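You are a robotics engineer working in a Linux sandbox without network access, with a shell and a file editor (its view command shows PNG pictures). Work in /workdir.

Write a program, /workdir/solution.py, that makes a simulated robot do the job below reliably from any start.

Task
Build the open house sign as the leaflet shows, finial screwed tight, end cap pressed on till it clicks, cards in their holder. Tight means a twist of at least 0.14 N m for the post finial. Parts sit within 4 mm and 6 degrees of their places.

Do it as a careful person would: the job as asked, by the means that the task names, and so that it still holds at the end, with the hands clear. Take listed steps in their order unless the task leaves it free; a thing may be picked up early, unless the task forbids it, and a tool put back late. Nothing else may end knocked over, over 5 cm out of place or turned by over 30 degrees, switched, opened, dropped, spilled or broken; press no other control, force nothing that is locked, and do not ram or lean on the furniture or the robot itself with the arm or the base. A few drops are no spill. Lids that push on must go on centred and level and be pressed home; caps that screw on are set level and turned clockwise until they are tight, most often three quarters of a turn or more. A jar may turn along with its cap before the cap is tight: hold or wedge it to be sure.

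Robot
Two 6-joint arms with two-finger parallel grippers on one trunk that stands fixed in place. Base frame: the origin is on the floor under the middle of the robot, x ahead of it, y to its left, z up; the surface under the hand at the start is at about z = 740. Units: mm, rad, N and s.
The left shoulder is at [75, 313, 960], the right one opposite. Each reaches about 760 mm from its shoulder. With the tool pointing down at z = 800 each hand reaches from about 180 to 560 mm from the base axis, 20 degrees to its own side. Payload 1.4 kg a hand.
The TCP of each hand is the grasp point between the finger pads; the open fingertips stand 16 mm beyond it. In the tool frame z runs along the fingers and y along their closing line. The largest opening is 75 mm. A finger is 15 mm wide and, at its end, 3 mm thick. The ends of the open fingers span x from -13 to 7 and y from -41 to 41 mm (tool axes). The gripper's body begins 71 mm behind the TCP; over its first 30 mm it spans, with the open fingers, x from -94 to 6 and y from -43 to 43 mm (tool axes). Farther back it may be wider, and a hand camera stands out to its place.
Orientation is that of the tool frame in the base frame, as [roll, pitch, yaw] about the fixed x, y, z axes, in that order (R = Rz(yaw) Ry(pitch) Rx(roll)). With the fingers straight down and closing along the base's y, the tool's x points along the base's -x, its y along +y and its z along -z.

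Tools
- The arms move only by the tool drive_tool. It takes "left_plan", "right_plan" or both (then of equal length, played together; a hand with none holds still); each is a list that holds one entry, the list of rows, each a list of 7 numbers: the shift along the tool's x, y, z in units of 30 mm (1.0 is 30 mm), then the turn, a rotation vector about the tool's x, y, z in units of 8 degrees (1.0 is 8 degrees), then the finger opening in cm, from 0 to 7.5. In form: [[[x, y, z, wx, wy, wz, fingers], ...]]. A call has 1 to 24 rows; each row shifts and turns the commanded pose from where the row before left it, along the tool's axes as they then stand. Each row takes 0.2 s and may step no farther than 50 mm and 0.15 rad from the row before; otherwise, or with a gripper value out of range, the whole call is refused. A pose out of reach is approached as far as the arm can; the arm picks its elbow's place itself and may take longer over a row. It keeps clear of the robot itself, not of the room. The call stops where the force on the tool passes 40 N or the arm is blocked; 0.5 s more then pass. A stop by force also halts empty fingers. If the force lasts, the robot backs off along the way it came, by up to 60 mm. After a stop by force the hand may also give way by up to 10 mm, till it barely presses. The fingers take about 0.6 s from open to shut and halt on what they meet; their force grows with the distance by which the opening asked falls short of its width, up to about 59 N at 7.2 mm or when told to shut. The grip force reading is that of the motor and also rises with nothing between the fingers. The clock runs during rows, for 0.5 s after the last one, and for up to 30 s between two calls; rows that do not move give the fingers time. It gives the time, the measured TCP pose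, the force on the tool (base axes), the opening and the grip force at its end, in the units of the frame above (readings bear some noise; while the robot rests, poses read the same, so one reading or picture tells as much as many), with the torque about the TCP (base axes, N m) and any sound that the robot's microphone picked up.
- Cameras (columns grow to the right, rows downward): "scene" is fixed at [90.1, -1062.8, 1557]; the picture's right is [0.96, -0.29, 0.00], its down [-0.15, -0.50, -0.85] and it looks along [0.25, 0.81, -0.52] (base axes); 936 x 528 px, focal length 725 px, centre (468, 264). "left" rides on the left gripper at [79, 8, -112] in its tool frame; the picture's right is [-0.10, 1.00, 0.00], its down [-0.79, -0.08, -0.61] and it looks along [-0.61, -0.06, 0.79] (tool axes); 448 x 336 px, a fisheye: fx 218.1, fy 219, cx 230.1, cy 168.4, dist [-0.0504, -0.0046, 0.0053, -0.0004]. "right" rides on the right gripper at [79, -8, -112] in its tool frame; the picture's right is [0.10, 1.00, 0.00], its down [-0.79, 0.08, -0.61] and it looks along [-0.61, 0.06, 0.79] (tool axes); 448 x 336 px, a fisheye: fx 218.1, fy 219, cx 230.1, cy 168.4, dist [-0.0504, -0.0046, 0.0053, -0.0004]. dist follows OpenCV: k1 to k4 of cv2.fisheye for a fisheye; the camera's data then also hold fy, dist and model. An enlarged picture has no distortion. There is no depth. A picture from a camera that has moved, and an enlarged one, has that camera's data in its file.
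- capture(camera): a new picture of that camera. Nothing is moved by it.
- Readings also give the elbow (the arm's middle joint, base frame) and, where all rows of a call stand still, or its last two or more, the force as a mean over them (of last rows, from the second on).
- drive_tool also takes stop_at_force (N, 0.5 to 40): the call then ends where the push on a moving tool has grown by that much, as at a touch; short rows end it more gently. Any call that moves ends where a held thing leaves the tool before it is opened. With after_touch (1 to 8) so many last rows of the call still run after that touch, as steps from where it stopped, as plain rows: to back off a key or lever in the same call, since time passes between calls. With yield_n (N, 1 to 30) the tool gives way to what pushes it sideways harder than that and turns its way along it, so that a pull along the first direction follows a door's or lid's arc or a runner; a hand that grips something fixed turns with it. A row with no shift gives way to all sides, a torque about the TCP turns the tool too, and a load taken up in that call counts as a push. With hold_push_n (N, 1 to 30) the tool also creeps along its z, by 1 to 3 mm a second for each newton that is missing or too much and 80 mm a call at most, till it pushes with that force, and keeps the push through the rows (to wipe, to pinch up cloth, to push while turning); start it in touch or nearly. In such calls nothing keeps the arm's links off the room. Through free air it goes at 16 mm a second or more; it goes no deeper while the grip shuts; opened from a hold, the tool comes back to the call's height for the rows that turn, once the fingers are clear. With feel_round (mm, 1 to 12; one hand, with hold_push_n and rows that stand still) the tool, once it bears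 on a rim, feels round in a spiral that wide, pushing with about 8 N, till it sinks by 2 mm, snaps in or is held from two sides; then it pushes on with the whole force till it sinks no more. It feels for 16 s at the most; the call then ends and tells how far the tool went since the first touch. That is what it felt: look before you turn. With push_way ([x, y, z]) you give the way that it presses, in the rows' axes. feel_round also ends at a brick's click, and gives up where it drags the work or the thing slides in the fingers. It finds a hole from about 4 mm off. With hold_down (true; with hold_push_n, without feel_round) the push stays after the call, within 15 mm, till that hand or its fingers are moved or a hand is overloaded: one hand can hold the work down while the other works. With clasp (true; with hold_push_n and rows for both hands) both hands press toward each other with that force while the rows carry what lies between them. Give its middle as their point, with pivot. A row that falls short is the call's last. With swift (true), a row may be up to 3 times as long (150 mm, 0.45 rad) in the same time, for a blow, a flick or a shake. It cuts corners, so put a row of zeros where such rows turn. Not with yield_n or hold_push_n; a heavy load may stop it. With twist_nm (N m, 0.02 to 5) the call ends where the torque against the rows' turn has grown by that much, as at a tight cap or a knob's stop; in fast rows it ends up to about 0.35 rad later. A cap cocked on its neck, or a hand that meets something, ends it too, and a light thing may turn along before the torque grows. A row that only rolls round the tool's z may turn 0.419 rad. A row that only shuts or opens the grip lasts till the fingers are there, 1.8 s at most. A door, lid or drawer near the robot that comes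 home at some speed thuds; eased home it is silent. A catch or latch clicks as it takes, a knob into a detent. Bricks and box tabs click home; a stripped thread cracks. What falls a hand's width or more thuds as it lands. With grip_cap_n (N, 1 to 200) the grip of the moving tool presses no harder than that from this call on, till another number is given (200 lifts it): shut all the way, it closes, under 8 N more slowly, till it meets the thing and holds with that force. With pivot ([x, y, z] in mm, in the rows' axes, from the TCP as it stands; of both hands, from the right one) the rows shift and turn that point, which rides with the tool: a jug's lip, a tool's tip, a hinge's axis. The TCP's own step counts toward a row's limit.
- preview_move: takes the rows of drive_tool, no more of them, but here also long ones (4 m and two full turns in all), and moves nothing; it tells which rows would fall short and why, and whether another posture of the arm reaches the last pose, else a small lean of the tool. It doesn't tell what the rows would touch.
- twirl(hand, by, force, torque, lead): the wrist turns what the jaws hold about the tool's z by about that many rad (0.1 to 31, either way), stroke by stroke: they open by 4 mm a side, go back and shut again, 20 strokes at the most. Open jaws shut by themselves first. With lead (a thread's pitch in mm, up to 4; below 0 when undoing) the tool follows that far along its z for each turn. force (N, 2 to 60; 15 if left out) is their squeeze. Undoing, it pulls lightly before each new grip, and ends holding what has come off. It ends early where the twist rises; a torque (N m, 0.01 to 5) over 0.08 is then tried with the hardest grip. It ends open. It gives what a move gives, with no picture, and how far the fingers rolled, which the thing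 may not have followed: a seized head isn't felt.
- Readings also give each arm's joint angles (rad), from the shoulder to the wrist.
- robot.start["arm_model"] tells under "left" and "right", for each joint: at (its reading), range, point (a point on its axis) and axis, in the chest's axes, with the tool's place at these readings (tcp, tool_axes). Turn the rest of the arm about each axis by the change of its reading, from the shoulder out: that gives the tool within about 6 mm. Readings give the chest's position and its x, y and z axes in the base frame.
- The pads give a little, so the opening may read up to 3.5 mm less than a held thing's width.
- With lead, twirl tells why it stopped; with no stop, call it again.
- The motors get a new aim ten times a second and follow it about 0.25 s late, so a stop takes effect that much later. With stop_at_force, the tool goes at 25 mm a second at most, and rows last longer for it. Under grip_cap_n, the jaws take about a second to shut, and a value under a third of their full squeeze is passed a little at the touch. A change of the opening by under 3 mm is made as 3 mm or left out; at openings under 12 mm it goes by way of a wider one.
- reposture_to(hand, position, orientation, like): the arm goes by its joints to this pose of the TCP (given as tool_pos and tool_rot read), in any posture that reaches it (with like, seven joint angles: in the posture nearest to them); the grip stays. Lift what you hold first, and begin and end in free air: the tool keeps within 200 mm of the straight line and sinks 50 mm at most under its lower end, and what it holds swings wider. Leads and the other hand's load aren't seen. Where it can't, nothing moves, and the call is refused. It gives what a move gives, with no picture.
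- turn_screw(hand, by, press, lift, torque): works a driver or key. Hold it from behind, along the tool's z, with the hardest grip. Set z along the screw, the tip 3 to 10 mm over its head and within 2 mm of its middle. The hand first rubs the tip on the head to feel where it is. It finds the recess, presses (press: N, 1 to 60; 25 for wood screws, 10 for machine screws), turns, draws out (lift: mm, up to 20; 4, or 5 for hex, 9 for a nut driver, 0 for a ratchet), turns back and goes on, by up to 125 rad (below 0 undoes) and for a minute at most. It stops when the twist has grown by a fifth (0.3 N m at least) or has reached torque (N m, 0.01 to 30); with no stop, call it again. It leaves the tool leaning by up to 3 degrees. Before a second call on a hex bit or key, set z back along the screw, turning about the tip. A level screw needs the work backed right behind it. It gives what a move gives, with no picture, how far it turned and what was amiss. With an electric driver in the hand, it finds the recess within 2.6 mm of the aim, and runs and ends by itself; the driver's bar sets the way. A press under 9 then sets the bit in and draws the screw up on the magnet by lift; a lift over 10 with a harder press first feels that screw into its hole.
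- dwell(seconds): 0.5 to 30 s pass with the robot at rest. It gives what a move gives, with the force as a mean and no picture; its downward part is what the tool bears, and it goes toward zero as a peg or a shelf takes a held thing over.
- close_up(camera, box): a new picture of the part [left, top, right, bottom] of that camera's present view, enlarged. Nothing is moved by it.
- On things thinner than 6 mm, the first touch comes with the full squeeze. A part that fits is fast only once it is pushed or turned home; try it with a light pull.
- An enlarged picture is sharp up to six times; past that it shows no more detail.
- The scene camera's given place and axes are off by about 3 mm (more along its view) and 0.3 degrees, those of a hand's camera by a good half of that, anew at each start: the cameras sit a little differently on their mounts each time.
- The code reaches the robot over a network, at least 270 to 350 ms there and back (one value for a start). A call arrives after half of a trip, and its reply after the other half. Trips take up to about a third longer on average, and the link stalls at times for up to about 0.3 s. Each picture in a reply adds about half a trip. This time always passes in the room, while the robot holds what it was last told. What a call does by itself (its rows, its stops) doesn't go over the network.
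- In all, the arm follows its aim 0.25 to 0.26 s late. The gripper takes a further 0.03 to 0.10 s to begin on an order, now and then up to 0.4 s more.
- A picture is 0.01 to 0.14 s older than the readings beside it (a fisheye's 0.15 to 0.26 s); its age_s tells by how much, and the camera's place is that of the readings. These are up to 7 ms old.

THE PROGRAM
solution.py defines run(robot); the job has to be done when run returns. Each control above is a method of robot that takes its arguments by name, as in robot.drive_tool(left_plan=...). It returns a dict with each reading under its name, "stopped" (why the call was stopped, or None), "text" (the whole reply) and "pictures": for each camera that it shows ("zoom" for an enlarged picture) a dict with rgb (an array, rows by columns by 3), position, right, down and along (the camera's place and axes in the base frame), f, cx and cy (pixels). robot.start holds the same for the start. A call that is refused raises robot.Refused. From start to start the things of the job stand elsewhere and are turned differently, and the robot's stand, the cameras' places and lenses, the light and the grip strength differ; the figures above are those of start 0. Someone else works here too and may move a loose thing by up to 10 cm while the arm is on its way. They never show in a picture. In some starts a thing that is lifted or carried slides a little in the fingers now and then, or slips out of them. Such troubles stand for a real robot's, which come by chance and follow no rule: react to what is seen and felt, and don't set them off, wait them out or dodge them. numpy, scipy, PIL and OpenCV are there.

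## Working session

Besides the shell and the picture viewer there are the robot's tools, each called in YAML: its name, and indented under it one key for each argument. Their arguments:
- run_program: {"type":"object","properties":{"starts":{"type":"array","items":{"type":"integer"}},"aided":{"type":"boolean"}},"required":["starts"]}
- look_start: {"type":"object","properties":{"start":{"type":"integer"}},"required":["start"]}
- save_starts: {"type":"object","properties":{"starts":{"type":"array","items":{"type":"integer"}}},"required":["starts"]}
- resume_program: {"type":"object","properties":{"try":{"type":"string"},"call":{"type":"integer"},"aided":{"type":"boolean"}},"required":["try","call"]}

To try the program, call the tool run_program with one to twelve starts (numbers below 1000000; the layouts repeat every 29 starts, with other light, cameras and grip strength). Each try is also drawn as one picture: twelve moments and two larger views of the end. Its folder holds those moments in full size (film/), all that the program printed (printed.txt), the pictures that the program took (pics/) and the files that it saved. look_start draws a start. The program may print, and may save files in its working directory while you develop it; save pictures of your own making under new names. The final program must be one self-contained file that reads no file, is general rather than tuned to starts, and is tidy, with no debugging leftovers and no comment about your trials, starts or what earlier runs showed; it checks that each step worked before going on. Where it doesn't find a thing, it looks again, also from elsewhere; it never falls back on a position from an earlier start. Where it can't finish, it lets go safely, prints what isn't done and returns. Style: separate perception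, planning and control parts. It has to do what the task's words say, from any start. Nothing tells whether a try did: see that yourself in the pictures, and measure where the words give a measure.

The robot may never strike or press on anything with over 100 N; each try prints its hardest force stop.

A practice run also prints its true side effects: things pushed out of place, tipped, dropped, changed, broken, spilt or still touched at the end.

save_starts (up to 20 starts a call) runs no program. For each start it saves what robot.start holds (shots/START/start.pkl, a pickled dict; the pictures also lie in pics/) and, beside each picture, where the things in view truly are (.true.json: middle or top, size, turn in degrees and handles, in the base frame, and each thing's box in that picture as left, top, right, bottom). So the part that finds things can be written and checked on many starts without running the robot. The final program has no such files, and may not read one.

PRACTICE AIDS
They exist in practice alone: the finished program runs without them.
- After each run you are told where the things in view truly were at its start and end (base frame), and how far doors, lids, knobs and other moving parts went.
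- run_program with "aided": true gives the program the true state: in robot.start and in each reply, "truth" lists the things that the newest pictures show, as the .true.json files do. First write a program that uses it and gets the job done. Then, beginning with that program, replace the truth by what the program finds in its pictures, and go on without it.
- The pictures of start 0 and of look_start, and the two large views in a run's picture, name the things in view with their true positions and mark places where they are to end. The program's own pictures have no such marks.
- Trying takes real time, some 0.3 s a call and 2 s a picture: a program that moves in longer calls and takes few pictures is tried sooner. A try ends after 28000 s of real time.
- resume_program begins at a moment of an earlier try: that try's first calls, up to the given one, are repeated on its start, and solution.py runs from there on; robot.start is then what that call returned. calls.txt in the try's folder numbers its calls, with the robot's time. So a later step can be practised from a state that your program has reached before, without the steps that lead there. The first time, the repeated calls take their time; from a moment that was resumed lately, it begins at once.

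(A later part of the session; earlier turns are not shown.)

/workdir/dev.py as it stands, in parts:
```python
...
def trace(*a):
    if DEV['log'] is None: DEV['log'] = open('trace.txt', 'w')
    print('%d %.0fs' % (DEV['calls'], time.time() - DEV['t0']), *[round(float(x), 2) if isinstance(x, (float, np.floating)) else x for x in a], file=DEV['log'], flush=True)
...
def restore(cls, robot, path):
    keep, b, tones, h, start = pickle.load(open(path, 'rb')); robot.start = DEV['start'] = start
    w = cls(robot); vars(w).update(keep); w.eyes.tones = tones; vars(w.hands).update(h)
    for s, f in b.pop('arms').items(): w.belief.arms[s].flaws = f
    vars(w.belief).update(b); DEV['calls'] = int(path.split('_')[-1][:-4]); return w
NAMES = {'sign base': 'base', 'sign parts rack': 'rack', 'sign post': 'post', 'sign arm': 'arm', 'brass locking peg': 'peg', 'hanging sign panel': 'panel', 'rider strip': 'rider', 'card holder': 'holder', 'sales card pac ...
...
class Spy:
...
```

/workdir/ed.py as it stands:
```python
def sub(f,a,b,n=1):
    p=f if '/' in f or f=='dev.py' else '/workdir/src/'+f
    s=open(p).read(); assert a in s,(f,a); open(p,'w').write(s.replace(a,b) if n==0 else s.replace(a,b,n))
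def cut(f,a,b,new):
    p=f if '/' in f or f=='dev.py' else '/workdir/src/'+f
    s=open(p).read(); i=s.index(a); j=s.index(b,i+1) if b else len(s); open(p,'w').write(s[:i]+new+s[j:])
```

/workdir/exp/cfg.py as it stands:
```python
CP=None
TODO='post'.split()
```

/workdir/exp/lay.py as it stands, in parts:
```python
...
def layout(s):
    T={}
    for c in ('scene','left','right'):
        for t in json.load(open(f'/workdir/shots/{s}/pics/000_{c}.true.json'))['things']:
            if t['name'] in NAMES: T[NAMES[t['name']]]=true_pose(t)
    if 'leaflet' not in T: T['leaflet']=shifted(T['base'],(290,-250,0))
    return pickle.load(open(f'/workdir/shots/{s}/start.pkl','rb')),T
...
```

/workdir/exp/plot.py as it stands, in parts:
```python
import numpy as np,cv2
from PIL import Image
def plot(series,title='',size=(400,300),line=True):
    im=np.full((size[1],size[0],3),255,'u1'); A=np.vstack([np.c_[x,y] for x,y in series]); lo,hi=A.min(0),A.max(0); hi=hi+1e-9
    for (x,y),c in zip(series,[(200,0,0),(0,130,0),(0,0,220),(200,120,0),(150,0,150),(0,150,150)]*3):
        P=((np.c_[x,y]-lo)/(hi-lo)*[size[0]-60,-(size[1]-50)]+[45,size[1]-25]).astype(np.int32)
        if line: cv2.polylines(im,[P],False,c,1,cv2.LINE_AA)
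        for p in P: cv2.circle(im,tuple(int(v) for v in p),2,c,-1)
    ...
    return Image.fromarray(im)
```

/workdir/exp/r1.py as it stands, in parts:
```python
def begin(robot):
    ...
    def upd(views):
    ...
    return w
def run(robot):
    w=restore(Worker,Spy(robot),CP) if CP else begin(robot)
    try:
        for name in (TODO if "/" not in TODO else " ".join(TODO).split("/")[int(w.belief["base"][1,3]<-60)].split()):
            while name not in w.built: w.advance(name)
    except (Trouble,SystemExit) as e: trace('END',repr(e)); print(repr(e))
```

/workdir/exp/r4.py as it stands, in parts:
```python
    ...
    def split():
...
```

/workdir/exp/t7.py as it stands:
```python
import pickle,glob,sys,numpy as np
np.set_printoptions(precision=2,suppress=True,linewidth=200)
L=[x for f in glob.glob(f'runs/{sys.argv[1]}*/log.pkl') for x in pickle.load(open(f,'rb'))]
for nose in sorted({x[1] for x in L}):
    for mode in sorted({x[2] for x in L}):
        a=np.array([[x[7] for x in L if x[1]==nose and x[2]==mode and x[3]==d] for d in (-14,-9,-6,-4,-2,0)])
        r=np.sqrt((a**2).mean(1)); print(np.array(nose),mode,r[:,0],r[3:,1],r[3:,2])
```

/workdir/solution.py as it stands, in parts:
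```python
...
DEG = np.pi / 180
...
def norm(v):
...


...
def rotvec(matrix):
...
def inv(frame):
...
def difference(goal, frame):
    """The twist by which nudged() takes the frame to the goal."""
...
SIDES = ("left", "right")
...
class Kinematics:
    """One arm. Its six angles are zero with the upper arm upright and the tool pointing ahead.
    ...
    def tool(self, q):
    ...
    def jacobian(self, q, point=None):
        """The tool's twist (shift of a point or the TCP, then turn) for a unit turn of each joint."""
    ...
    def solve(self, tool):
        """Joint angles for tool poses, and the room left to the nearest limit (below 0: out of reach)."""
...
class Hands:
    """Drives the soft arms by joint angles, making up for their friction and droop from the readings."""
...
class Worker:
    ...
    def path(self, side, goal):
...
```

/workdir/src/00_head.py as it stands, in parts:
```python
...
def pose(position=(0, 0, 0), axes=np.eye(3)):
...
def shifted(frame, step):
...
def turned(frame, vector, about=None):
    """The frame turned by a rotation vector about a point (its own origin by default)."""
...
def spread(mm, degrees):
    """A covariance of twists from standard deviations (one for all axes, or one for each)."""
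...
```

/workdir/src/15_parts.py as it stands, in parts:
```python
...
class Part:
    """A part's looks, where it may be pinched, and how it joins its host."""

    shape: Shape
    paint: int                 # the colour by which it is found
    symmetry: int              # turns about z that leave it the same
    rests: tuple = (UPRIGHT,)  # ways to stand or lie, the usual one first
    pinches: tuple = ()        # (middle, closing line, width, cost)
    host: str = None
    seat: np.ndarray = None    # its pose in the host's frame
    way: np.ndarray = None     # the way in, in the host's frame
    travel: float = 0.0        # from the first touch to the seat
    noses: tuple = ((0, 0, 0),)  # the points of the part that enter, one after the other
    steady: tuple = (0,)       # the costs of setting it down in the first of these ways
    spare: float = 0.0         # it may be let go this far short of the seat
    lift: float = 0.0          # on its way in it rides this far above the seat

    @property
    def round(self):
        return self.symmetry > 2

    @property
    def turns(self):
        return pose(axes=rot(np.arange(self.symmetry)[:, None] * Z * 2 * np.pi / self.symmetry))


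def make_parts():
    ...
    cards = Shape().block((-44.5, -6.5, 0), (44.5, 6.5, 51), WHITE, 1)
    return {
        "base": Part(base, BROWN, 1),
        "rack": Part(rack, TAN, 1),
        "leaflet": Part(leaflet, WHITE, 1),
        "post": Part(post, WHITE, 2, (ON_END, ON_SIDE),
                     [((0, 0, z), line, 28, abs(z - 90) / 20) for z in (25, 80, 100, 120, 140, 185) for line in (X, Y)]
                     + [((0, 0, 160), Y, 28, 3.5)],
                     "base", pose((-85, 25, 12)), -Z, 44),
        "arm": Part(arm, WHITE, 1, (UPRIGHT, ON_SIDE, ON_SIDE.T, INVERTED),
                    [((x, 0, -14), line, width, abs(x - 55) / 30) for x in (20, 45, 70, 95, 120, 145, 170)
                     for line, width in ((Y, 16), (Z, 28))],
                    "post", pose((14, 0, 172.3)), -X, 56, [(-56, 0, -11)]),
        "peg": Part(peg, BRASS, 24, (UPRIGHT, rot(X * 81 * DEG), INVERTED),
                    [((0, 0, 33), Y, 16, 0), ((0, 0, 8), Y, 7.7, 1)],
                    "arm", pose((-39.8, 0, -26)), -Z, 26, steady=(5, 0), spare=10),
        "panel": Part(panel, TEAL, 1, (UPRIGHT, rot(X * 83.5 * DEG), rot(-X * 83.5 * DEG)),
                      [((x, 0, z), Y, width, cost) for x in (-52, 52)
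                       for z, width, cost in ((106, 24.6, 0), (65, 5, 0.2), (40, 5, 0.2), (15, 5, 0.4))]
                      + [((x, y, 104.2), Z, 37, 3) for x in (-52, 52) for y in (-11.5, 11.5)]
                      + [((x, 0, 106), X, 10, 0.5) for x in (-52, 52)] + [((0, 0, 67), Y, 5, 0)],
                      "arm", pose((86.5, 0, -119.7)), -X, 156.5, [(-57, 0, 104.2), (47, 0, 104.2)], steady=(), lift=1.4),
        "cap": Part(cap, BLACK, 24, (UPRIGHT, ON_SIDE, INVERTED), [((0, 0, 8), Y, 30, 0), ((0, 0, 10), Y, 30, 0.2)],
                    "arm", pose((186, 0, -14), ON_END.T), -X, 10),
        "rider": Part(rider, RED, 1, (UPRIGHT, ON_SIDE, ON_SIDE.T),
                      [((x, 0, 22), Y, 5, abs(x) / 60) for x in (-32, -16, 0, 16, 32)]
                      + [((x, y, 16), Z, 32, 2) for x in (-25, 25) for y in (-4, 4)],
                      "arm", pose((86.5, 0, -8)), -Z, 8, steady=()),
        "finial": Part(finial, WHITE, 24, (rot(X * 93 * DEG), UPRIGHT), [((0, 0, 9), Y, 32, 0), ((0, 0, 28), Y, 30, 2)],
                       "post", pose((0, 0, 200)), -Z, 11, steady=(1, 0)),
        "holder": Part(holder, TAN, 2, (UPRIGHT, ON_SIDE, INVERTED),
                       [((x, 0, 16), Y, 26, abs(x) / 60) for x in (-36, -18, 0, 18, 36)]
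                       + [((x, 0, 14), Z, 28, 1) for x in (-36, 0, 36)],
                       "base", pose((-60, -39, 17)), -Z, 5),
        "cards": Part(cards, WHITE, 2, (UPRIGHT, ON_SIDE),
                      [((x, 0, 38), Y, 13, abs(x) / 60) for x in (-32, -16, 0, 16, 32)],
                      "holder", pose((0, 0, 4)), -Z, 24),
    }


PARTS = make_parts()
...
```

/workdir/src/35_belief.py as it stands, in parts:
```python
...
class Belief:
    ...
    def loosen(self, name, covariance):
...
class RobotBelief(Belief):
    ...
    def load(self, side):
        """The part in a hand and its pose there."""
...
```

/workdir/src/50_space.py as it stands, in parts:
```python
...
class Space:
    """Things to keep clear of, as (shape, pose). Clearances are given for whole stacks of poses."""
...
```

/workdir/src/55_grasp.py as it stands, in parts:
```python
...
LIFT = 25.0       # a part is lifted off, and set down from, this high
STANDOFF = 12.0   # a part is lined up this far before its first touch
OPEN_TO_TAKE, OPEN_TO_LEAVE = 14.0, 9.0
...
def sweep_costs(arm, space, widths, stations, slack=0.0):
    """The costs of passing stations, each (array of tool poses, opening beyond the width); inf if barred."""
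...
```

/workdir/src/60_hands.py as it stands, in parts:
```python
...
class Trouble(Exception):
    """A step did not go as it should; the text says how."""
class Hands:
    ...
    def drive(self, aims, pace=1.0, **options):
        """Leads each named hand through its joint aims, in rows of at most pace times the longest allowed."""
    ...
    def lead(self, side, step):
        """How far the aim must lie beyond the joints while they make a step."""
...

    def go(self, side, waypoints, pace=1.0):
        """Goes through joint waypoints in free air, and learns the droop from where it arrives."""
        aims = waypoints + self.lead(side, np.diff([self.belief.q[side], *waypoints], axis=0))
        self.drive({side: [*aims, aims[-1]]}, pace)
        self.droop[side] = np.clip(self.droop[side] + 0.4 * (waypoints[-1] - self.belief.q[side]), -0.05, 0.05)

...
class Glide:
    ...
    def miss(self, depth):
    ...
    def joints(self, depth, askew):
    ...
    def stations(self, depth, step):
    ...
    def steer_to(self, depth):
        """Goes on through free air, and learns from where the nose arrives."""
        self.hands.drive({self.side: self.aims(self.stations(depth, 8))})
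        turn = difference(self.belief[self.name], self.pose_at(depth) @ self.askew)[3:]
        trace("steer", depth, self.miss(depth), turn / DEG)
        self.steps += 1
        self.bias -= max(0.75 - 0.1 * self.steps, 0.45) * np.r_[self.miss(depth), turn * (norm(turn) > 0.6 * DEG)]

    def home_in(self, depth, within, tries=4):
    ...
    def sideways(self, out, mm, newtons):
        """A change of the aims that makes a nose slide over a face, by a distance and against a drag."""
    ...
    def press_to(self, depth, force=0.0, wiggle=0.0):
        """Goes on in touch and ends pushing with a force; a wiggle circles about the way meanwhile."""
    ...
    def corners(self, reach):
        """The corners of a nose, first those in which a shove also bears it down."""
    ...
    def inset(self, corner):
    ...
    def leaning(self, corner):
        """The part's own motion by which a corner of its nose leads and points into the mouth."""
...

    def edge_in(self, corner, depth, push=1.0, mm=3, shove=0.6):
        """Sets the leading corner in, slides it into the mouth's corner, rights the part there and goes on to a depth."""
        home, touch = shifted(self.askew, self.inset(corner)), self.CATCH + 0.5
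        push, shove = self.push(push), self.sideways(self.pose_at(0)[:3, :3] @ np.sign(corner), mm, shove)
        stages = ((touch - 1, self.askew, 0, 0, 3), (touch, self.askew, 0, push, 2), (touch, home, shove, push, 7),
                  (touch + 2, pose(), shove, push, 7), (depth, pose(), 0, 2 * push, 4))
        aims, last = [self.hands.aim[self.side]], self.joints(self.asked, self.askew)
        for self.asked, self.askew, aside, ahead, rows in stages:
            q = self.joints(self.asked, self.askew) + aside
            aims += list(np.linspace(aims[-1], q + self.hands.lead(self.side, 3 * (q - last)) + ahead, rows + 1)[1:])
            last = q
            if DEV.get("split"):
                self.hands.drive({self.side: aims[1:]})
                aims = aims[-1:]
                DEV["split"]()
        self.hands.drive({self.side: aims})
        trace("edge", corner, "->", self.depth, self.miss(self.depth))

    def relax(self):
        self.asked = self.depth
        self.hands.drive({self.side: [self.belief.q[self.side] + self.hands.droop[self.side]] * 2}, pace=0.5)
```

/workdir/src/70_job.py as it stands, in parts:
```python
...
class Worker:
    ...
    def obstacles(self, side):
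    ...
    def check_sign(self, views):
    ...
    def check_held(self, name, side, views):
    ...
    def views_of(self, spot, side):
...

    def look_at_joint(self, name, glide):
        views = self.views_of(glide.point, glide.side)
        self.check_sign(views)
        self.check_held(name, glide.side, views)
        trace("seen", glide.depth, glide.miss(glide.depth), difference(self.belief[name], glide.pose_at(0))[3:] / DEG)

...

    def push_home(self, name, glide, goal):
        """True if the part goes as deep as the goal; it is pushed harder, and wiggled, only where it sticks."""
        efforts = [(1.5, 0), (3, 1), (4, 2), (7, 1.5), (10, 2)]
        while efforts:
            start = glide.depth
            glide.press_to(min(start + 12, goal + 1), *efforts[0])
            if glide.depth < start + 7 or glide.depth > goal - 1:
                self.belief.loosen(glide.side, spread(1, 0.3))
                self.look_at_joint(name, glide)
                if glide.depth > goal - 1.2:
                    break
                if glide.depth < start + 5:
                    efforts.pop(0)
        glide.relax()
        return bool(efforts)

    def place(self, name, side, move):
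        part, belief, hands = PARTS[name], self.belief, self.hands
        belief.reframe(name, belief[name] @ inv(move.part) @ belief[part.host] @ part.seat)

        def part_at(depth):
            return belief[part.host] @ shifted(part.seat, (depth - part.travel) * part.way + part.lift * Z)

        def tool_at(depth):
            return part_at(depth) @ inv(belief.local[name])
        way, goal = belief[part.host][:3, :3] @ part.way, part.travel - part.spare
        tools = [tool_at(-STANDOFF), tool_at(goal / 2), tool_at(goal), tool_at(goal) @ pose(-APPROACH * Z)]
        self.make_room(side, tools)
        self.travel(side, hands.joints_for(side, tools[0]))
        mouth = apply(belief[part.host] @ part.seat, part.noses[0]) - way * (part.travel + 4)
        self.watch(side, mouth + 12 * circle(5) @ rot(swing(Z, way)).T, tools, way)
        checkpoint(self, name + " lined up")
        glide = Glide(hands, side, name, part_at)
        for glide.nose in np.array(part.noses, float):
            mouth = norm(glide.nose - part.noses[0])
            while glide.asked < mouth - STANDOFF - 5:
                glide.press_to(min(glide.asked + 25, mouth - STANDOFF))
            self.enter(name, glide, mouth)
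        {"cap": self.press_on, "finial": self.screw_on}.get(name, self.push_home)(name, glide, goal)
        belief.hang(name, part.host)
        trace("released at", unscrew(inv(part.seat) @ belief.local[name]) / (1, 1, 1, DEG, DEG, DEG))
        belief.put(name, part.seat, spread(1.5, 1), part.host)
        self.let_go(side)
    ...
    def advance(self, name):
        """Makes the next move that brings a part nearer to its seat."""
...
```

run_program:
  starts: [1,4]
  aided: true

```text
start 1: the program ran to its end; ended at 392 s after 298 calls; force stops 0; side effects: none; picture: runs/030_start1/film.png
truly, at the start (base frame, mm): sign post middle [395.0, 77.0, 754.0], turned -85.0 degrees; sign arm middle [326.0, -295.0, 754.0], turned -92.0 degrees; brass locking peg middle [332.0, -122.0, 760.0], turned 149.0 degrees; hanging sign panel middle [607.0, 99.0, 806.0], turned -83.0 degrees; rider strip middle [562.0, 120.0, 764.0], turned -83.0 degrees; card holder middle [390.0, -526.0, 754.0], turned 82.0 degrees; sales card pack middle [607.0, -115.0, 765.0], turned 46.0 degrees; arm end cap middle [449.0, -359.0, 749.0], turned 95.0 degrees; post finial middle [558.0, -358.0, 755.0], turned 155.0 degrees; sign base middle [470.0, -175.0, 768.0], turned -90.0 degrees; sign parts rack middle [565.0, 94.0, 749.0], turned -83.0 degrees
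truly, at the end (base frame, mm): sign post middle [395.0, 77.0, 754.0], turned -85.0 degrees; sign arm middle [326.0, -295.0, 754.0], turned -92.0 degrees; brass locking peg middle [332.0, -122.0, 760.0], turned 149.0 degrees; hanging sign panel middle [607.0, 99.0, 806.0], turned -83.0 degrees; rider strip middle [562.0, 120.0, 764.0], turned -83.0 degrees; card holder middle [390.0, -526.0, 754.0], turned 82.0 degrees; sales card pack middle [607.0, -115.0, 765.0], turned 46.0 degrees; arm end cap middle [449.0, -359.0, 749.0], turned 95.0 degrees; post finial middle [558.0, -358.0, 755.0], turned 155.0 degrees

start 4: the program ran to its end; ended at 409 s after 298 calls; force stops 0; side effects: none; picture: runs/030_start4/film.png
truly, at the start (base frame, mm): sign post middle [293.0, 71.0, 754.0], turned -59.0 degrees; sign arm middle [339.0, -243.0, 754.0], turned -96.0 degrees; brass locking peg middle [634.0, -91.0, 760.0], turned -130.0 degrees; hanging sign panel middle [542.0, 219.0, 806.0], turned -82.0 degrees; rider strip middle [497.0, 238.0, 764.0], turned -82.0 degrees; card holder middle [269.0, -182.0, 754.0], turned -110.0 degrees; sales card pack middle [640.0, 17.0, 765.0], turned 137.0 degrees; arm end cap middle [401.0, -251.0, 749.0], turned 6.0 degrees; post finial middle [248.0, -82.0, 755.0], turned 154.0 degrees; sign base middle [470.0, -75.0, 768.0], turned -90.0 degrees; sign parts rack middle [501.0, 213.0, 749.0], turned -82.0 degrees
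truly, at the end (base frame, mm): sign post middle [293.0, 71.0, 754.0], turned -59.0 degrees; sign arm middle [339.0, -243.0, 754.0], turned -96.0 degrees; brass locking peg middle [634.0, -91.0, 760.0], turned -130.0 degrees; hanging sign panel middle [542.0, 219.0, 806.0], turned -82.0 degrees; rider strip middle [497.0, 238.0, 764.0], turned -82.0 degrees; card holder middle [269.0, -182.0, 754.0], turned -110.0 degrees; sales card pack middle [640.0, 17.0, 765.0], turned 137.0 degrees; arm end cap middle [401.0, -251.0, 749.0], turned 6.0 degrees; post finial middle [248.0, -82.0, 755.0], turned 154.0 degrees
```

```bash
cd /workdir && python3 exp/t7.py 030; python3 - <<'EOF'
import pickle,numpy as np
np.set_printoptions(precision=1,suppress=True,linewidth=200)
L=pickle.load(open('/workdir/runs/030_start1/log.pkl','rb'))
for x in L[30:54]: print(x[2],x[3],((x[6]-x[5])*1000).round().astype(int),((x[4]-x[6])*1000).round().astype(int),np.array(x[7]))
EOF
```

```text
[ 0.  0. 30.] 0 [3.26 1.94 1.23 1.05 0.81 0.71] [1.38 0.46 0.6 ] [0.4  0.38 0.37]
[ 0.  0. 30.] 1 [1.51 1.59 1.19 0.99 0.68 0.83] [0.7  1.11 1.31] [0.49 0.52 0.46]
[ 0.  0. 30.] 2 [1.58 1.63 1.25 0.7  0.94 0.7 ] [0.93 1.18 1.38] [0.42 0.47 0.46]
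[ 0.  0. 30.] 3 [1.9  1.52 0.89 0.69 0.82 1.01] [0.64 0.56 1.11] [0.4  0.38 0.41]
[110.   0.   0.] 0 [2.88 1.6  1.44 1.02 0.76 0.77] [0.82 0.89 0.67] [0.41 0.48 0.44]
[110.   0.   0.] 1 [1.61 1.35 1.22 0.84 1.01 1.2 ] [0.76 0.72 0.74] [0.39 0.37 0.38]
[110.   0.   0.] 2 [1.49 1.28 0.76 0.69 1.02 0.62] [0.54 0.85 1.02] [0.43 0.38 0.39]
[110.   0.   0.] 3 [0.99 0.95 1.3  0.61 0.96 1.22] [0.56 0.56 0.6 ] [0.41 0.44 0.4 ]
[150.   0.  60.] 0 [6.2  1.76 3.54 2.89 1.79 0.9 ] [1.61 1.15 1.15] [0.64 0.44 0.31]
[150.   0.  60.] 1 [3.94 3.   1.69 2.08 1.64 1.4 ] [1.39 0.83 1.27] [0.58 0.41 0.42]
[150.   0.  60.] 2 [3.32 3.15 1.3  2.06 2.75 1.86] [1.28 2.44 1.56] [0.51 0.72 0.48]
[150.   0.  60.] 3 [3.53 2.89 1.49 1.5  2.18 1.59] [1.55 1.45 1.57] [0.62 0.62 0.64]
1 -14 [-96 -60  -6  33 189  10] [-1 -1 -5 16 11 13] [ 1.5 -2.   0.6]
1 -9 [  2  -3  30 -16   3   0] [  0  -5   3 -15  -4   8] [3.1 1.6 0.7]
1 -6 [-5  7 -3 -5  0  0] [ 1  6 -5 -9  1  0] [ 1.9 -0.1  0.4]
1 -4 [3 5 0 0 0 4] [  2   4   2 -14 -12   7] [0.8 0.1 0.5]
1 -2 [  0   2  12 -23   0  -2] [-1  5 -6  1 -1 -2] [2.2 0.3 0.5]
1 0 [ -2  -7  21 -14   0  -2] [ 1 -3 -6 -2 -3  2] [1.  1.5 0.4]
2 -14 [  37   69 -180  190 -106   93] [  3   2   0  18 -18  17] [ 4.7 -2.8  0.7]
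2 -9 [ -2 -12  44 -12  -4   3] [  2  -9   9 -18  -7   3] [4.6 2.  0.4]
2 -6 [  6  16 -16  -5  -5   0] [ 0  0  1  7 -5  7] [ 1.5 -0.8  0.1]
2 -4 [-2 -5 19  0  2 -3] [ -1  -7   4 -10   5  -5] [5.  2.6 1. ]
2 -2 [-2  7 -9 -9  0  2] [ 0  4 -3 -5  0  5] [ 1.  -1.   0.3]
2 0 [ 2  0  6 -2  0  0] [  2  -5   8 -15  -7   7] [ 0.7 -0.9  0.5]
3 -14 [  -2   35  -98   34   42 -103] [-2  2 -5 18 13 -6] [2.9 0.5 0.6]
3 -9 [ 5 -6 24 -2  2  3] [ -2 -10  10 -20  -7   8] [3.6 1.7 0.4]
3 -6 [ -5   6   0 -16   0 -10] [-3  4 -5 -2  4 -2] [ 1.4 -0.4  0.5]
3 -4 [ 2  0  2 -3  0  3] [  1   1   4 -10 -12  11] [ 0.9 -2.1  0.4]
3 -2 [ 2 -2 11 -6  0  2] [ -2  -7  12 -20  -6   2] [ 1.1 -1.7  0.4]
3 0 [ -4   0  29 -33   1 -10] [-2 -3 -6  0  2 -2] [1.8 3.4 0.7]
0 -14 [  14   23 -104   93  -33   40] [ -1  -1   0  14 -11   9] [ 6.5 -1.8  1.2]
0 -9 [ 0  0 20  7 -7  7] [  0   0  -1   4 -12   8] [1.5 1.3 0.4]
0 -6 [-2  0  2 -2  0  0] [  1   3   3  -3 -12   7] [ 1.6 -1.2  0.3]
0 -4 [ 0  1  9 -5  0  0] [  2   5   0  -6 -12   8] [2.9 0.1 0.6]
0 -2 [ 2  0  9 -7  0  0] [  1   4   3 -14 -14   9] [3.3 0.6 0.7]
0 0 [  0   0  17 -25   0   0] [  2   4  -3  -4 -16  10] [0.8 1.9 0.3]
```

```bash
cd /workdir && cat > exp/t8.py <<'EOF'
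import pickle,glob,sys,numpy as np
sys.path.insert(0,'/workdir')
from solution import *
from scipy.optimize import least_squares
st=pickle.load(open('shots/1/start.pkl','rb')); K={s:Kinematics(s,st) for s in SIDES}
S=[]
for f in glob.glob('runs/030*/log.pkl'):
    L=pickle.load(open(f,'rb'))
    for i in range(3): S.append(L[96*i:96*i+96])
def ticks(k,a,b,mode):
    st=inv(k.tool(a))@k.tool(b); n=int(np.ceil(max(norm(st[:3,3])/30/1.45,norm(rotvec(st[:3,:3]))/8/DEG/.95)))+(mode==0)
    return k.tool(np.linspace(a,b,2*n+1)[1:])
TK=[[ticks(K[s[0][0]],s[i-1][4],s[i][4],s[i][2]) for i in range(1,len(s))] for s in S]
def ik(k,q,T,lam,w,tp=1,tr=.01):
    for it in range(60):
        e=difference(T,k.tool(q))
        if norm(e[:3])<tp and norm(e[3:])<tr: break
        W=np.array([1e-3]*3+[w]*3); J=k.jacobian(q)*W[:,None]
        q=q+(J.T@np.linalg.solve(J@J.T+lam**2*np.eye(6),e*W) if lam>0 else -lam*np.linalg.solve(J,e*W))
    return q
def score(lam,w,seed,last,**kw):
    out=[];Fs=[]
    for s,tk in zip(S,TK):
        k=K[s[0][0]]; c=s[0][4]; C=[]
        for x,t in zip(s[1:],tk):
            if seed: c=x[5]
            for T in (t[1::2] if last else t): c=ik(k,c,T,lam,w,**kw)
            C.append(c)
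        C=np.array(C); qa=np.array([x[5] for x in s[1:]]); q=np.array([x[6] for x in s[1:]])
        r=least_squares(lambda p:(np.clip(qa,C-p[:6]-p[6:],C-p[:6]+p[6:])-q).ravel()*1000,np.r_[np.zeros(6),Hands.FRICTION])
        out.append(r.fun.reshape(-1,6)); Fs.append(r.x[6:])
    print(lam,w,seed,last,kw,np.vstack(out).std(0),np.mean(Fs,0)*1000,flush=True)
if __name__=='__main__':
    score(.001,1,0,1,tp=.01,tr=1e-4)
    for lam,w in ((.001,1),(.05,1),(.05,.1),(.05,.03),(-.5,1)):
        for seed,last in ((0,0),(0,1),(1,1)): score(lam,w,seed,last)
EOF
python3 exp/t8.py
```

```text
0.001 1 0 1 {'tp': 0.01, 'tr': 0.0001} [1.76 2.49 4.66 4.25 1.67 2.18] [ 0.95  4.66  3.58 11.04  9.9   9.82]
0.001 1 0 0 {} [1.78 2.49 4.74 4.23 1.69 2.18] [ 0.94  4.57  3.19 10.61  9.91  9.73]
0.001 1 0 1 {} [1.78 2.51 4.73 4.23 1.69 2.2 ] [ 1.    4.57  2.86 10.45  9.81  9.93]
0.001 1 1 1 {} [1.79 2.49 4.71 4.27 1.69 2.18] [ 0.96  4.54  2.95 10.45  9.74  9.84]
0.05 1 0 0 {} [1.8  2.52 4.79 4.18 1.68 2.22] [0.74 3.85 1.69 9.72 9.68 9.53]
0.05 1 0 1 {} [1.82 2.52 4.75 4.13 1.69 2.23] [0.72 3.77 1.45 9.6  9.7  9.49]
0.05 1 1 1 {} [1.79 2.49 4.61 4.14 1.7  2.24] [0.69 3.62 1.07 9.23 9.7  9.42]
0.05 0.1 0 0 {} [1.87 3.54 6.82 5.22 1.86 3.29] [  0.55   1.64 -87.45   2.07   8.29   8.59]
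0.05 0.1 0 1 {} [1.87 3.92 7.39 5.53 1.91 3.46] [  0.45   1.5  -23.66   1.47   8.21   8.15]
0.05 0.1 1 1 {} [1.83 3.65 7.05 5.13 1.97 3.37] [  0.41   1.21 -43.     0.67   7.94   7.82]
0.05 0.03 0 0 {} [1.95 4.5  8.36 6.49 2.23 3.9 ] [  0.35   1.95 -48.25 -12.51   7.61   7.9 ]
0.05 0.03 0 1 {} [1.95 4.63 8.64 7.06 2.23 4.04] [  0.39   1.97 -14.15  -3.49   7.72   8.24]
0.05 0.03 1 1 {} [1.95 4.26 8.03 5.94 2.32 3.94] [  0.43   1.02 -27.74  -0.85   7.44   7.39]
-0.5 1 0 0 {} [1.9  2.64 4.91 4.19 1.66 2.47] [-10.04   2.56   0.44   7.2    7.77   7.71]
-0.5 1 0 1 {} [1.9  2.66 4.97 4.21 1.65 2.47] [ -1.67   2.51 -24.34   6.86   7.53   7.52]
-0.5 1 1 1 {} [1.83 2.57 4.82 4.42 1.66 2.43] [-10.86   2.28  -8.56   6.64   7.26   7.12]
```

```bash
cd /workdir && cat > exp/t9.py <<'EOF'
from t8 import *
from plot import *
for s in (S[0],S[2]):
    k=K[s[0][0]]
    for a,x in zip(s[23:47],s[24:48]):
        J=k.jacobian(x[6]); Ji=np.linalg.inv(J)
        cmd=difference(k.tool(x[4]),k.tool(a[4])); res=difference(k.tool(x[4]),k.tool(x[6]+Hands.FRICTION*np.sign((x[6]-x[5]).round(4))))
        print(x[2],'%3d'%x[3],cmd[:3].round(1),(cmd[3:]*1000).round().astype(int),'res',res[:3].round(1),(res[3:]*1000).round().astype(int))
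    print()
EOF
cd exp; sed -i "s#'shots/1#'/workdir/shots/1#; s#'runs/030#'/workdir/runs/030#" t8.py; python3 t9.py | sed -E 's/ +/ /g'
```

```text
0 -14 [ 1.5 -18.9 13.7] [ 98 -11 63] res [ 1. 2.7 -2.7] [ 6 11 7]
0 -9 [-0.2 2.4 -9.8] [14 22 12] res [-0.1 1. -1.6] [0 6 3]
0 -6 [-1.4 0.5 -4.3] [0 1 0] res [ 2.2 0.3 -0.1] [-1 4 13]
0 -4 [ 1.2 -1.1 0.9] [-5 -7 2] res [ 0.5 -0.2 2.3] [ -9 -12 -3]
0 -2 [ 0.6 -0.9 -0.4] [-4 -8 -2] res [ 1. -0.1 -0.6] [-1 0 4]
0 0 [ 0.3 -0.6 -1.4] [0 0 0] res [0.1 0.2 1.7] [-3 -3 4]
1 -14 [ 5.4 5.5 14.6] [-18 64 -71] res [-2.9 0.4 -1.2] [ 2 11 -7]
1 -9 [-0.9 0.2 -3.5] [-4 -8 18] res [1.9 0.7 1.1] [-1 -5 14]
1 -6 [ 2.7 -0.6 -5.3] [12 14 -5] res [ 0.7 2.2 -0.6] [ 5 4 13]
1 -4 [0.5 0.4 1.2] [-10 -16 -1] res [1. 0.3 1.7] [-3 -7 1]
1 -2 [ 1.5 -1.3 -4. ] [ 8 12 7] res [0.2 1.4 1.5] [-1 -2 2]
1 0 [-0.6 0.6 1. ] [ -6 -10 -7] res [1.9 0.4 0.2] [-1 -6 10]
2 -14 [-20.8 5.1 10.7] [ -34 -132 38] res [2.5 0.5 2.5] [-7 -9 4]
2 -9 [ 3. -2. -4.5] [ 1 -1 -7] res [-0.1 -0.9 3. ] [-9 -4 -6]
2 -6 [-3.6 -0.6 -1.6] [-3 4 3] res [ 0.4 -0.2 1. ] [-5 -5 4]
2 -4 [-0.9 -0.2 -2.7] [-1 -4 -6] res [1. 0.6 0.8] [-6 -1 5]
2 -2 [ 0.9 0.7 -4.9] [ 1 -1 -11] res [ 0.2 -0.2 2.1] [-8 -8 0]
2 0 [ 1.3 -0.9 -0.2] [1 4 9] res [ 2.3 -0.4 -2. ] [-3 1 4]
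3 -14 [ 6.5 7.1 10.7] [-14 58 -94] res [-1.5 0.1 0.8] [-2 9 -7]
3 -9 [-2.2 0.1 -1.3] [-2 -8 18] res [3.7 0.5 0.1] [ 6 -8 10]
3 -6 [ 2.9 0.5 -4.4] [ 2 0 -10] res [-0.6 0.7 -2.2] [ 4 10 -3]
3 -4 [-1.7 0.6 -1.6] [ 0 1 10] res [0.7 0.2 1.2] [-2 -7 5]
3 -2 [ 1.5 -1.5 -2.4] [ 6 10 -1] res [2.6 0. 2.4] [-2 -7 -2]
3 0 [ 0.4 0.1 -1. ] [ -1 0 -13] res [-1.5 -0.3 -0.1] [-4 2 -9]

0 -14 [-1.3 -1.3 13.8] [ 97 -72 26] res [1.7 0.1 1.7] [ 9 -9 -1]
0 -9 [ 1.2 -0.3 -4.5] [ 4 -5 4] res [-0.6 1.2 2.8] [13 -1 7]
0 -6 [-0.6 0.2 -2.4] [0 0 0] res [-0.3 1.2 1.7] [11 -4 13]
0 -4 [-0.2 0.3 -2.2] [0 0 0] res [-0.1 0.3 1.2] [ 5 -9 10]
0 -2 [-0.3 0.1 -2.7] [0 0 0] res [-1.1 1.5 2.2] [12 -1 4]
0 0 [-0.3 0.2 -2.2] [0 0 0] res [-0.8 1.8 0.7] [ 8 -1 10]
1 -14 [-0.5 -0.7 13.5] [-43 109 -46] res [-1.9 0.6 1.4] [ 2 10 1]
1 -9 [ 0.4 1.9 -2.9] [ 9 -17 1] res [0.8 1.8 0.8] [ 6 2 -9]
1 -6 [ 2.6 -0.6 -6.3] [-11 1 5] res [-0. 2.3 1.9] [2 3 2]
1 -4 [-0.2 1.1 -1.6] [-1 1 -9] res [-0.1 0.3 0.6] [5 5 0]
1 -2 [-0.2 -1. -0.7] [ 7 -3 15] res [-0.6 0.4 -0.8] [0 4 0]
1 0 [-0.4 -0.1 -2.4] [-1 -2 -9] res [-0.7 0.2 0.9] [ 2 3 -2]
2 -14 [-1.8 -0.9 14. ] [ -25 -121 39] res [ 0.7 -0.6 0.4] [-3 -8 0]
2 -9 [ 1.3 -0.7 -6.1] [2 6 1] res [-0.3 0. 1.4] [2 0 1]
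2 -6 [-1.3 1. -0.3] [ 7 3 -3] res [-0. -1.2 1.3] [ 3 -3 -2]
2 -4 [ 0.3 -1.2 -3. ] [ 1 -2 6] res [-0.9 0.1 1.7] [ 5 2 -2]
2 -2 [-0.5 1. -1.1] [ -3 3 -14] res [ 0.3 -1.2 1.3] [-2 -1 -6]
2 0 [ 0.4 -0.6 -3.1] [ 1 0 12] res [-0. -0.1 1.4] [ 4 -2 3]
3 -14 [ 0.3 -1. 13.6] [ 35 121 -29] res [-2.2 0.4 1.9] [4 5 0]
3 -9 [ 0.9 0.7 -3.7] [ -1 -22 -4] res [-0.1 -0.7 0.3] [ -7 -12 -4]
3 -6 [ 0.7 -0.1 -5.5] [-5 4 3] res [ 0. -0.6 0.2] [-8 2 -8]
3 -4 [ 0.5 -0.7 -1.7] [ 1 -2 6] res [-1.6 0.9 1. ] [ 3 5 -2]
3 -2 [-1.2 1.4 -0.4] [ 3 3 -10] res [-0.1 0.4 0.4] [-2 -1 -4]
3 0 [ 0.9 -0.1 -4.5] [-2 3 7] res [-1.1 1.1 -0.2] [ 1 -1 0]
```

```bash
cd /workdir && cat > /tmp/e.py <<'EOF'
from ed import *
H='60_hands.py'; J='70_job.py'; P='15_parts.py'
sub(H,"norm(turn) > 0.6 * DEG","norm(turn) > 0.8 * DEG")
sub(H,"max(0.75 - 0.1 * self.steps, 0.45)","max(0.7 - 0.1 * self.steps, 0.4)")
cut(H,"    def edge_in","    def relax",'''    def line_up(self, depth, askew):
        self.asked, self.askew = depth, askew
        self.hands.go(self.side, [self.joints(depth, askew)], pace=0.3, learning=0)

    def edge_in(self, corner, depth):
        """Sets the leading corner in, slides it into the mouth's corner, rights the part there and goes on to a depth."""
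        home, push = shifted(self.askew, self.inset(corner)), self.push(1)
        half = turned(pose(), rotvec(home[:3, :3]) / 2, self.nose + corner)
        shove = self.sideways(self.pose_at(0)[:3, :3] @ np.sign(corner), 2.3, 0.6)
        stages = ((1.5, self.askew, 0, 0, 3), (2.5, self.askew, 0, 0.7, 2), (2.5, home, 1, 0.9, 7), (5, half, 1, 1.5, 4),
                  (6, pose(), 0.5, 1.5, 4), (depth, pose(), 0, 2, 3))
        aims, last = [self.hands.aim[self.side]], self.joints(self.asked, self.askew)
        for self.asked, self.askew, aside, ahead, rows in stages:
            q = self.joints(self.asked, self.askew) + aside * shove
            aims += list(np.linspace(aims[-1], q + self.hands.lead(self.side, 3 * (q - last)) + ahead * push, rows + 1)[1:])
            last = q
        self.hands.drive({self.side: aims[1:]})
        trace("edge", corner, "->", self.depth, self.miss(self.depth))

    def back_to(self, depth):
        self.relax()
        self.hands.drive({self.side: self.aims(self.stations(depth, 4))})

''')
sub(H,"def go(self, side, waypoints, pace=1.0):","def go(self, side, waypoints, pace=1.0, learning=0.4):")
sub(H,"self.droop[side] + 0.4 * (","self.droop[side] + learning * (")
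sub(P,"    steady: tuple","    corner: tuple = None       # from the nose to a corner, if it is to enter corner first\n    steady: tuple")
sub(P,'pose((-85, 25, 12)), -Z, 44)','pose((-85, 25, 12)), -Z, 44, corner=(14, 14, 0))')
sub(P,'[(-56, 0, -11)])','[(-56, 0, -11)], (0, 8, 11))')
sub(P,'-Z, 8, steady=())','-Z, 8, corner=(42, 2.5, 0), steady=())')
sub(P,'pose((-60, -39, 17)), -Z, 5)','pose((-60, -39, 17)), -Z, 5, corner=(49, 13, 0))')
sub(P,'pose((0, 0, 4)), -Z, 24)','pose((0, 0, 4)), -Z, 24, corner=(44.5, 6.5, 0))')
sub('55_grasp.py',"STANDOFF = 12.0","STANDOFF = 15.0")
cut(J,"    def look_at_joint","    def push_home",'''    def look_at_joint(self, name, glide, pressing=False):
        self.belief.loosen(glide.side, pressing * spread(1.5, 0.6))
        views = self.views_of(glide.point, glide.side)
        self.check_sign(views)
        self.check_held(name, glide.side, views)
        trace("seen", glide.depth, glide.miss(glide.depth), difference(self.belief[name], glide.pose_at(0) @ glide.askew)[3:] / DEG)

    def depth_under_load(self, name, glide):
        """How deep a part is seen to be while the arm bends under a push."""
        unbent = self.belief.local[glide.side]
        self.look_at_joint(name, glide, pressing=True)
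        depth = glide.depth
        self.belief.local[glide.side] = unbent
        self.belief.loosen(glide.side, spread(0.5, 0.15))
        return depth

    def free_corners(self, name, glide):
        """The corners of a part's nose with which there is room to lead."""
        if PARTS[name].corner is None:
            return []
        belief, side, options = self.belief, glide.side, glide.corners(PARTS[name].corner)
        tools = np.array([glide.leaning(corner) for corner in options]) @ inv(belief.local[name])
        costs = sweep_costs(belief.arms[side], Space(self.obstacles(side)), belief.gap[side],
                            [(glide.pose_at(depth) @ tools, 0) for depth in (-STANDOFF, 3)], slack=2.0)
        return list(itertools.compress(options, np.isfinite(costs)))

    def enter(self, name, glide, mouth):
        """Gets a part's nose into the mouth that lies at the given depth."""
        part, corners_left = PARTS[name], self.free_corners(name, glide)
        enough = mouth + part.bite
        for attempt in range(10):
            corner = corners_left[attempt // 2 % len(corners_left)] if corners_left and attempt % 5 < 4 else None
            if not mouth:
                glide.line_up(-STANDOFF, pose() if corner is None else glide.leaning(corner))
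            glide.steer_to(mouth - 11)
            glide.steer_to(mouth - 8)
            self.look_at_joint(name, glide)
            glide.steer_to(mouth - 5)
            glide.home_in(mouth - 2.5, 0.6 if corner is None else 1.2)
            if corner is None:
                glide.press_to(mouth + 3, 1, attempt % 2)
            else:
                glide.edge_in(corner, min(10, part.travel + 2))
            if glide.depth < enough + 3:
                glide.press_to(min(glide.depth + 4, part.travel + 1), 2.5, 1.5)
            if self.depth_under_load(name, glide) > enough:
                trace("ENTERED", name, attempt)
                return
            glide.back_to(mouth - STANDOFF)
        raise Trouble(f"the {name} doesn't go in")

''')
cut(J,"    def push_home","    def place",'''    def push_home(self, name, glide, goal):
        """Pushes a part as deep as the goal; harder, and with a wiggle, only where it sticks."""
        efforts = [(1.5, 0), (3, 1), (4, 2), (6, 1.5), (6, 2.5), (9, 2)]
        while efforts:
            start = glide.depth
            stuck = glide.press_to(min(start + 12, goal + 1), *efforts[0]) < start + 5
            if (stuck or glide.depth > goal - 1) and self.depth_under_load(name, glide) > goal - 1.2:
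                return glide.relax()
            if stuck:
                efforts.pop(0)
        raise Trouble(f"the {name} doesn't go home")

''')
sub(J,'''        for glide.nose in np.array(part.noses, float):
''','''        glide.nose = np.array(part.noses[0], float)
        self.look_at_joint(name, glide)
        for glide.nose in np.array(part.noses, float):
''')
sub(P,"    spare: float","    bite: float = 4.0          # this deep in a mouth, it is surely in\n    spare: float")
sub(P,"-Z, 5, corner=(49, 13, 0))","-Z, 5, corner=(49, 13, 0), bite=2.5)")
sub(P,"ON_END.T), -X, 10)","ON_END.T), -X, 10, bite=-1)")
sub(P,"-Z, 11, steady=(1, 0))","-Z, 11, steady=(1, 0), bite=-1)")
EOF
PYTHONPATH=/workdir python3 /tmp/e.py
cat > /tmp/e.py <<'EOF'
from ed import *
cut('/workdir/exp/r1.py','def run(robot)',None,'''def layout(robot):
    import json,glob
    for k in range(29):
        for f in glob.glob(f'/workdir/shots/{k}/pics/*scene.true.json'):
            d=json.load(open(f)); d=d if isinstance(d,list) else d['things']
            if sum(t['centre']==u['centre'] for t in d for u in robot.start['truth'] if t['name']==u['name'] and t['name'] in NAMES)>5: return k
def run(robot):
    k=layout(robot); todo=TODO
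    for t in ' '.join(TODO).split('/'):
        if ':' in t and str(k) in t.split(':')[0].split(): todo=t.split(':')[1].split()
    w=restore(Worker,Spy(robot),CP) if CP else begin(robot)
    try:
        for name in todo:
            while name not in w.built: w.advance(name)
    except (Trouble,SystemExit) as e: trace('END',repr(e)); print(repr(e))
''')
EOF
PYTHONPATH=/workdir python3 /tmp/e.py; ./go.sh - 0: post finial / 1: post arm cap / 4: holder cards / 5: post arm rider
```

```text
(no output)
```

run_program:
  starts: [0,1,4,5]
  aided: true

```text
start 0: the program ran to its end; ended at 350 s after 238 calls; force stops 0; side effects: none; picture: runs/031_start0/film.png
truly, at the start (base frame, mm): sign post middle [294.0, 145.0, 754.0], turned -76.0 degrees; sign arm middle [341.0, -114.0, 754.0], turned -79.0 degrees; brass locking peg middle [603.0, -143.0, 760.0], turned 43.0 degrees; hanging sign panel middle [500.0, 253.0, 806.0], turned -104.0 degrees; rider strip middle [466.0, 288.0, 764.0], turned -104.0 degrees; card holder middle [449.0, -250.0, 754.0], turned 50.0 degrees; sales card pack middle [659.0, 284.0, 765.0], turned 125.0 degrees; arm end cap middle [270.0, -227.0, 749.0], turned -50.0 degrees; post finial middle [242.0, -68.0, 755.0], turned -176.0 degrees; sign base middle [470.0, -25.0, 768.0], turned -90.0 degrees; sign parts rack middle [460.0, 263.0, 749.0], turned -104.0 degrees
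truly, at the end (base frame, mm): sign post middle [495.0, 60.0, 857.0], turned 90.0 degrees; sign arm middle [341.0, -114.0, 754.0], turned -79.0 degrees; brass locking peg middle [603.0, -143.0, 760.0], turned 43.0 degrees; hanging sign panel middle [500.0, 253.0, 806.0], turned -104.0 degrees; card holder middle [449.0, -250.0, 754.0], turned 50.0 degrees; sales card pack middle [659.0, 284.0, 765.0], turned 125.0 degrees; arm end cap middle [270.0, -227.0, 749.0], turned -50.0 degrees; post finial middle [495.0, 60.0, 977.0], turned -20.0 degrees; sign base middle [470.0, -25.0, 768.0], turned -90.0 degrees; sign parts rack middle [460.0, 263.0, 749.0], turned -104.0 degrees; sign leaflet middle [743.0, -205.0, 873.0], turned -89.0 degrees

start 1: the program ran to its end; ended at 259 s after 183 calls; force stops 0; side effects: none; picture: runs/031_start1/film.png
truly, at the start (base frame, mm): sign post middle [395.0, 77.0, 754.0], turned -85.0 degrees; sign arm middle [326.0, -295.0, 754.0], turned -92.0 degrees; brass locking peg middle [332.0, -122.0, 760.0], turned 149.0 degrees; hanging sign panel middle [607.0, 99.0, 806.0], turned -83.0 degrees; rider strip middle [562.0, 120.0, 764.0], turned -83.0 degrees; card holder middle [390.0, -526.0, 754.0], turned 82.0 degrees; sales card pack middle [607.0, -115.0, 765.0], turned 46.0 degrees; arm end cap middle [449.0, -359.0, 749.0], turned 95.0 degrees; post finial middle [558.0, -358.0, 755.0], turned 155.0 degrees; sign base middle [470.0, -175.0, 768.0], turned -90.0 degrees; sign parts rack middle [565.0, 94.0, 749.0], turned -83.0 degrees
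truly, at the end (base frame, mm): sign post middle [496.0, -91.0, 858.0], turned 89.0 degrees; sign arm middle [496.0, -176.0, 908.0], turned 90.0 degrees; brass locking peg middle [332.0, -122.0, 760.0], turned 149.0 degrees; hanging sign panel middle [607.0, 99.0, 806.0], turned -83.0 degrees; card holder middle [390.0, -526.0, 754.0], turned 82.0 degrees; sales card pack middle [607.0, -115.0, 765.0], turned 46.0 degrees; arm end cap middle [495.0, -301.0, 904.0], turned 0.0 degrees; post finial middle [558.0, -358.0, 755.0], turned 155.0 degrees; sign base middle [471.0, -175.0, 768.0], turned -91.0 degrees; sign parts rack middle [565.0, 94.0, 749.0], turned -83.0 degrees; sign leaflet middle [766.0, -449.0, 873.0], turned -90.0 degrees
truly, parts that move: back door lever turns from 0 (shut) to 40 (open) degrees: -0 at the start, -0 to -0 on the way, -0 at the end

start 4: the program ran to its end; ended at 180 s after 119 calls; force stops 0; side effects: none; picture: runs/031_start4/film.png
truly, at the start (base frame, mm): sign post middle [293.0, 71.0, 754.0], turned -59.0 degrees; sign arm middle [339.0, -243.0, 754.0], turned -96.0 degrees; brass locking peg middle [634.0, -91.0, 760.0], turned -130.0 degrees; hanging sign panel middle [542.0, 219.0, 806.0], turned -82.0 degrees; rider strip middle [497.0, 238.0, 764.0], turned -82.0 degrees; card holder middle [269.0, -182.0, 754.0], turned -110.0 degrees; sales card pack middle [640.0, 17.0, 765.0], turned 137.0 degrees; arm end cap middle [401.0, -251.0, 749.0], turned 6.0 degrees; post finial middle [248.0, -82.0, 755.0], turned 154.0 degrees; sign base middle [470.0, -75.0, 768.0], turned -90.0 degrees; sign parts rack middle [501.0, 213.0, 749.0], turned -82.0 degrees
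truly, at the end (base frame, mm): sign post middle [293.0, 71.0, 754.0], turned -59.0 degrees; sign arm middle [339.0, -243.0, 754.0], turned -96.0 degrees; brass locking peg middle [634.0, -91.0, 760.0], turned -130.0 degrees; hanging sign panel middle [542.0, 219.0, 806.0], turned -82.0 degrees; rider strip middle [497.0, 238.0, 764.0], turned -82.0 degrees; card holder middle [431.0, -16.0, 771.0], turned -90.0 degrees; sales card pack middle [431.0, -16.0, 786.0], turned 90.0 degrees; arm end cap middle [401.0, -251.0, 749.0], turned 6.0 degrees; post finial middle [248.0, -82.0, 755.0], turned 154.0 degrees; sign base middle [470.0, -76.0, 768.0], turned -90.0 degrees; sign parts rack middle [501.0, 213.0, 749.0], turned -82.0 degrees

start 5: the program ran to its end; ended at 198 s after 135 calls; force stops 1, the hardest at 52 N; side effects: sign panel is still touched; picture: runs/031_start5/film.png
truly, at the start (base frame, mm): sign post middle [327.0, 95.0, 754.0], turned -82.0 degrees; sign arm middle [386.0, -201.0, 754.0], turned -93.0 degrees; brass locking peg middle [321.0, 241.0, 760.0], turned -56.0 degrees; hanging sign panel middle [547.0, 242.0, 806.0], turned -87.0 degrees; rider strip middle [503.0, 265.0, 764.0], turned -87.0 degrees; card holder middle [567.0, -302.0, 754.0], turned 23.0 degrees; sales card pack middle [661.0, 243.0, 765.0], turned 174.0 degrees; arm end cap middle [450.0, -274.0, 749.0], turned -93.0 degrees; post finial middle [301.0, -283.0, 755.0], turned -136.0 degrees; sign parts rack middle [505.0, 239.0, 749.0], turned -87.0 degrees; sign base middle [520.0, -75.0, 768.0], turned -90.0 degrees
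truly, at the end (base frame, mm): sign post middle [545.0, 9.0, 858.0], turned 90.0 degrees; sign arm middle [547.0, -76.0, 908.0], turned 104.0 degrees; brass locking peg middle [321.0, 241.0, 760.0], turned -56.0 degrees; hanging sign panel middle [540.0, 238.0, 806.0], turned -87.0 degrees; rider strip middle [503.0, 264.0, 764.0], turned -87.0 degrees; card holder middle [567.0, -302.0, 754.0], turned 23.0 degrees; sales card pack middle [661.0, 243.0, 765.0], turned 174.0 degrees; arm end cap middle [450.0, -274.0, 749.0], turned -93.0 degrees; post finial middle [301.0, -283.0, 755.0], turned -136.0 degrees; sign parts rack middle [505.0, 238.0, 749.0], turned -87.0 degrees; sign base middle [520.0, -75.0, 768.0], turned -90.0 degrees; sign leaflet middle [750.0, -330.0, 873.0], turned -88.0 degrees
Trouble('a move was stopped: stopped in row 2 (left hand): the force on the tool passed its limit at 52 N (the readings are from after the stop); the commanded pose is now the measured one')
```

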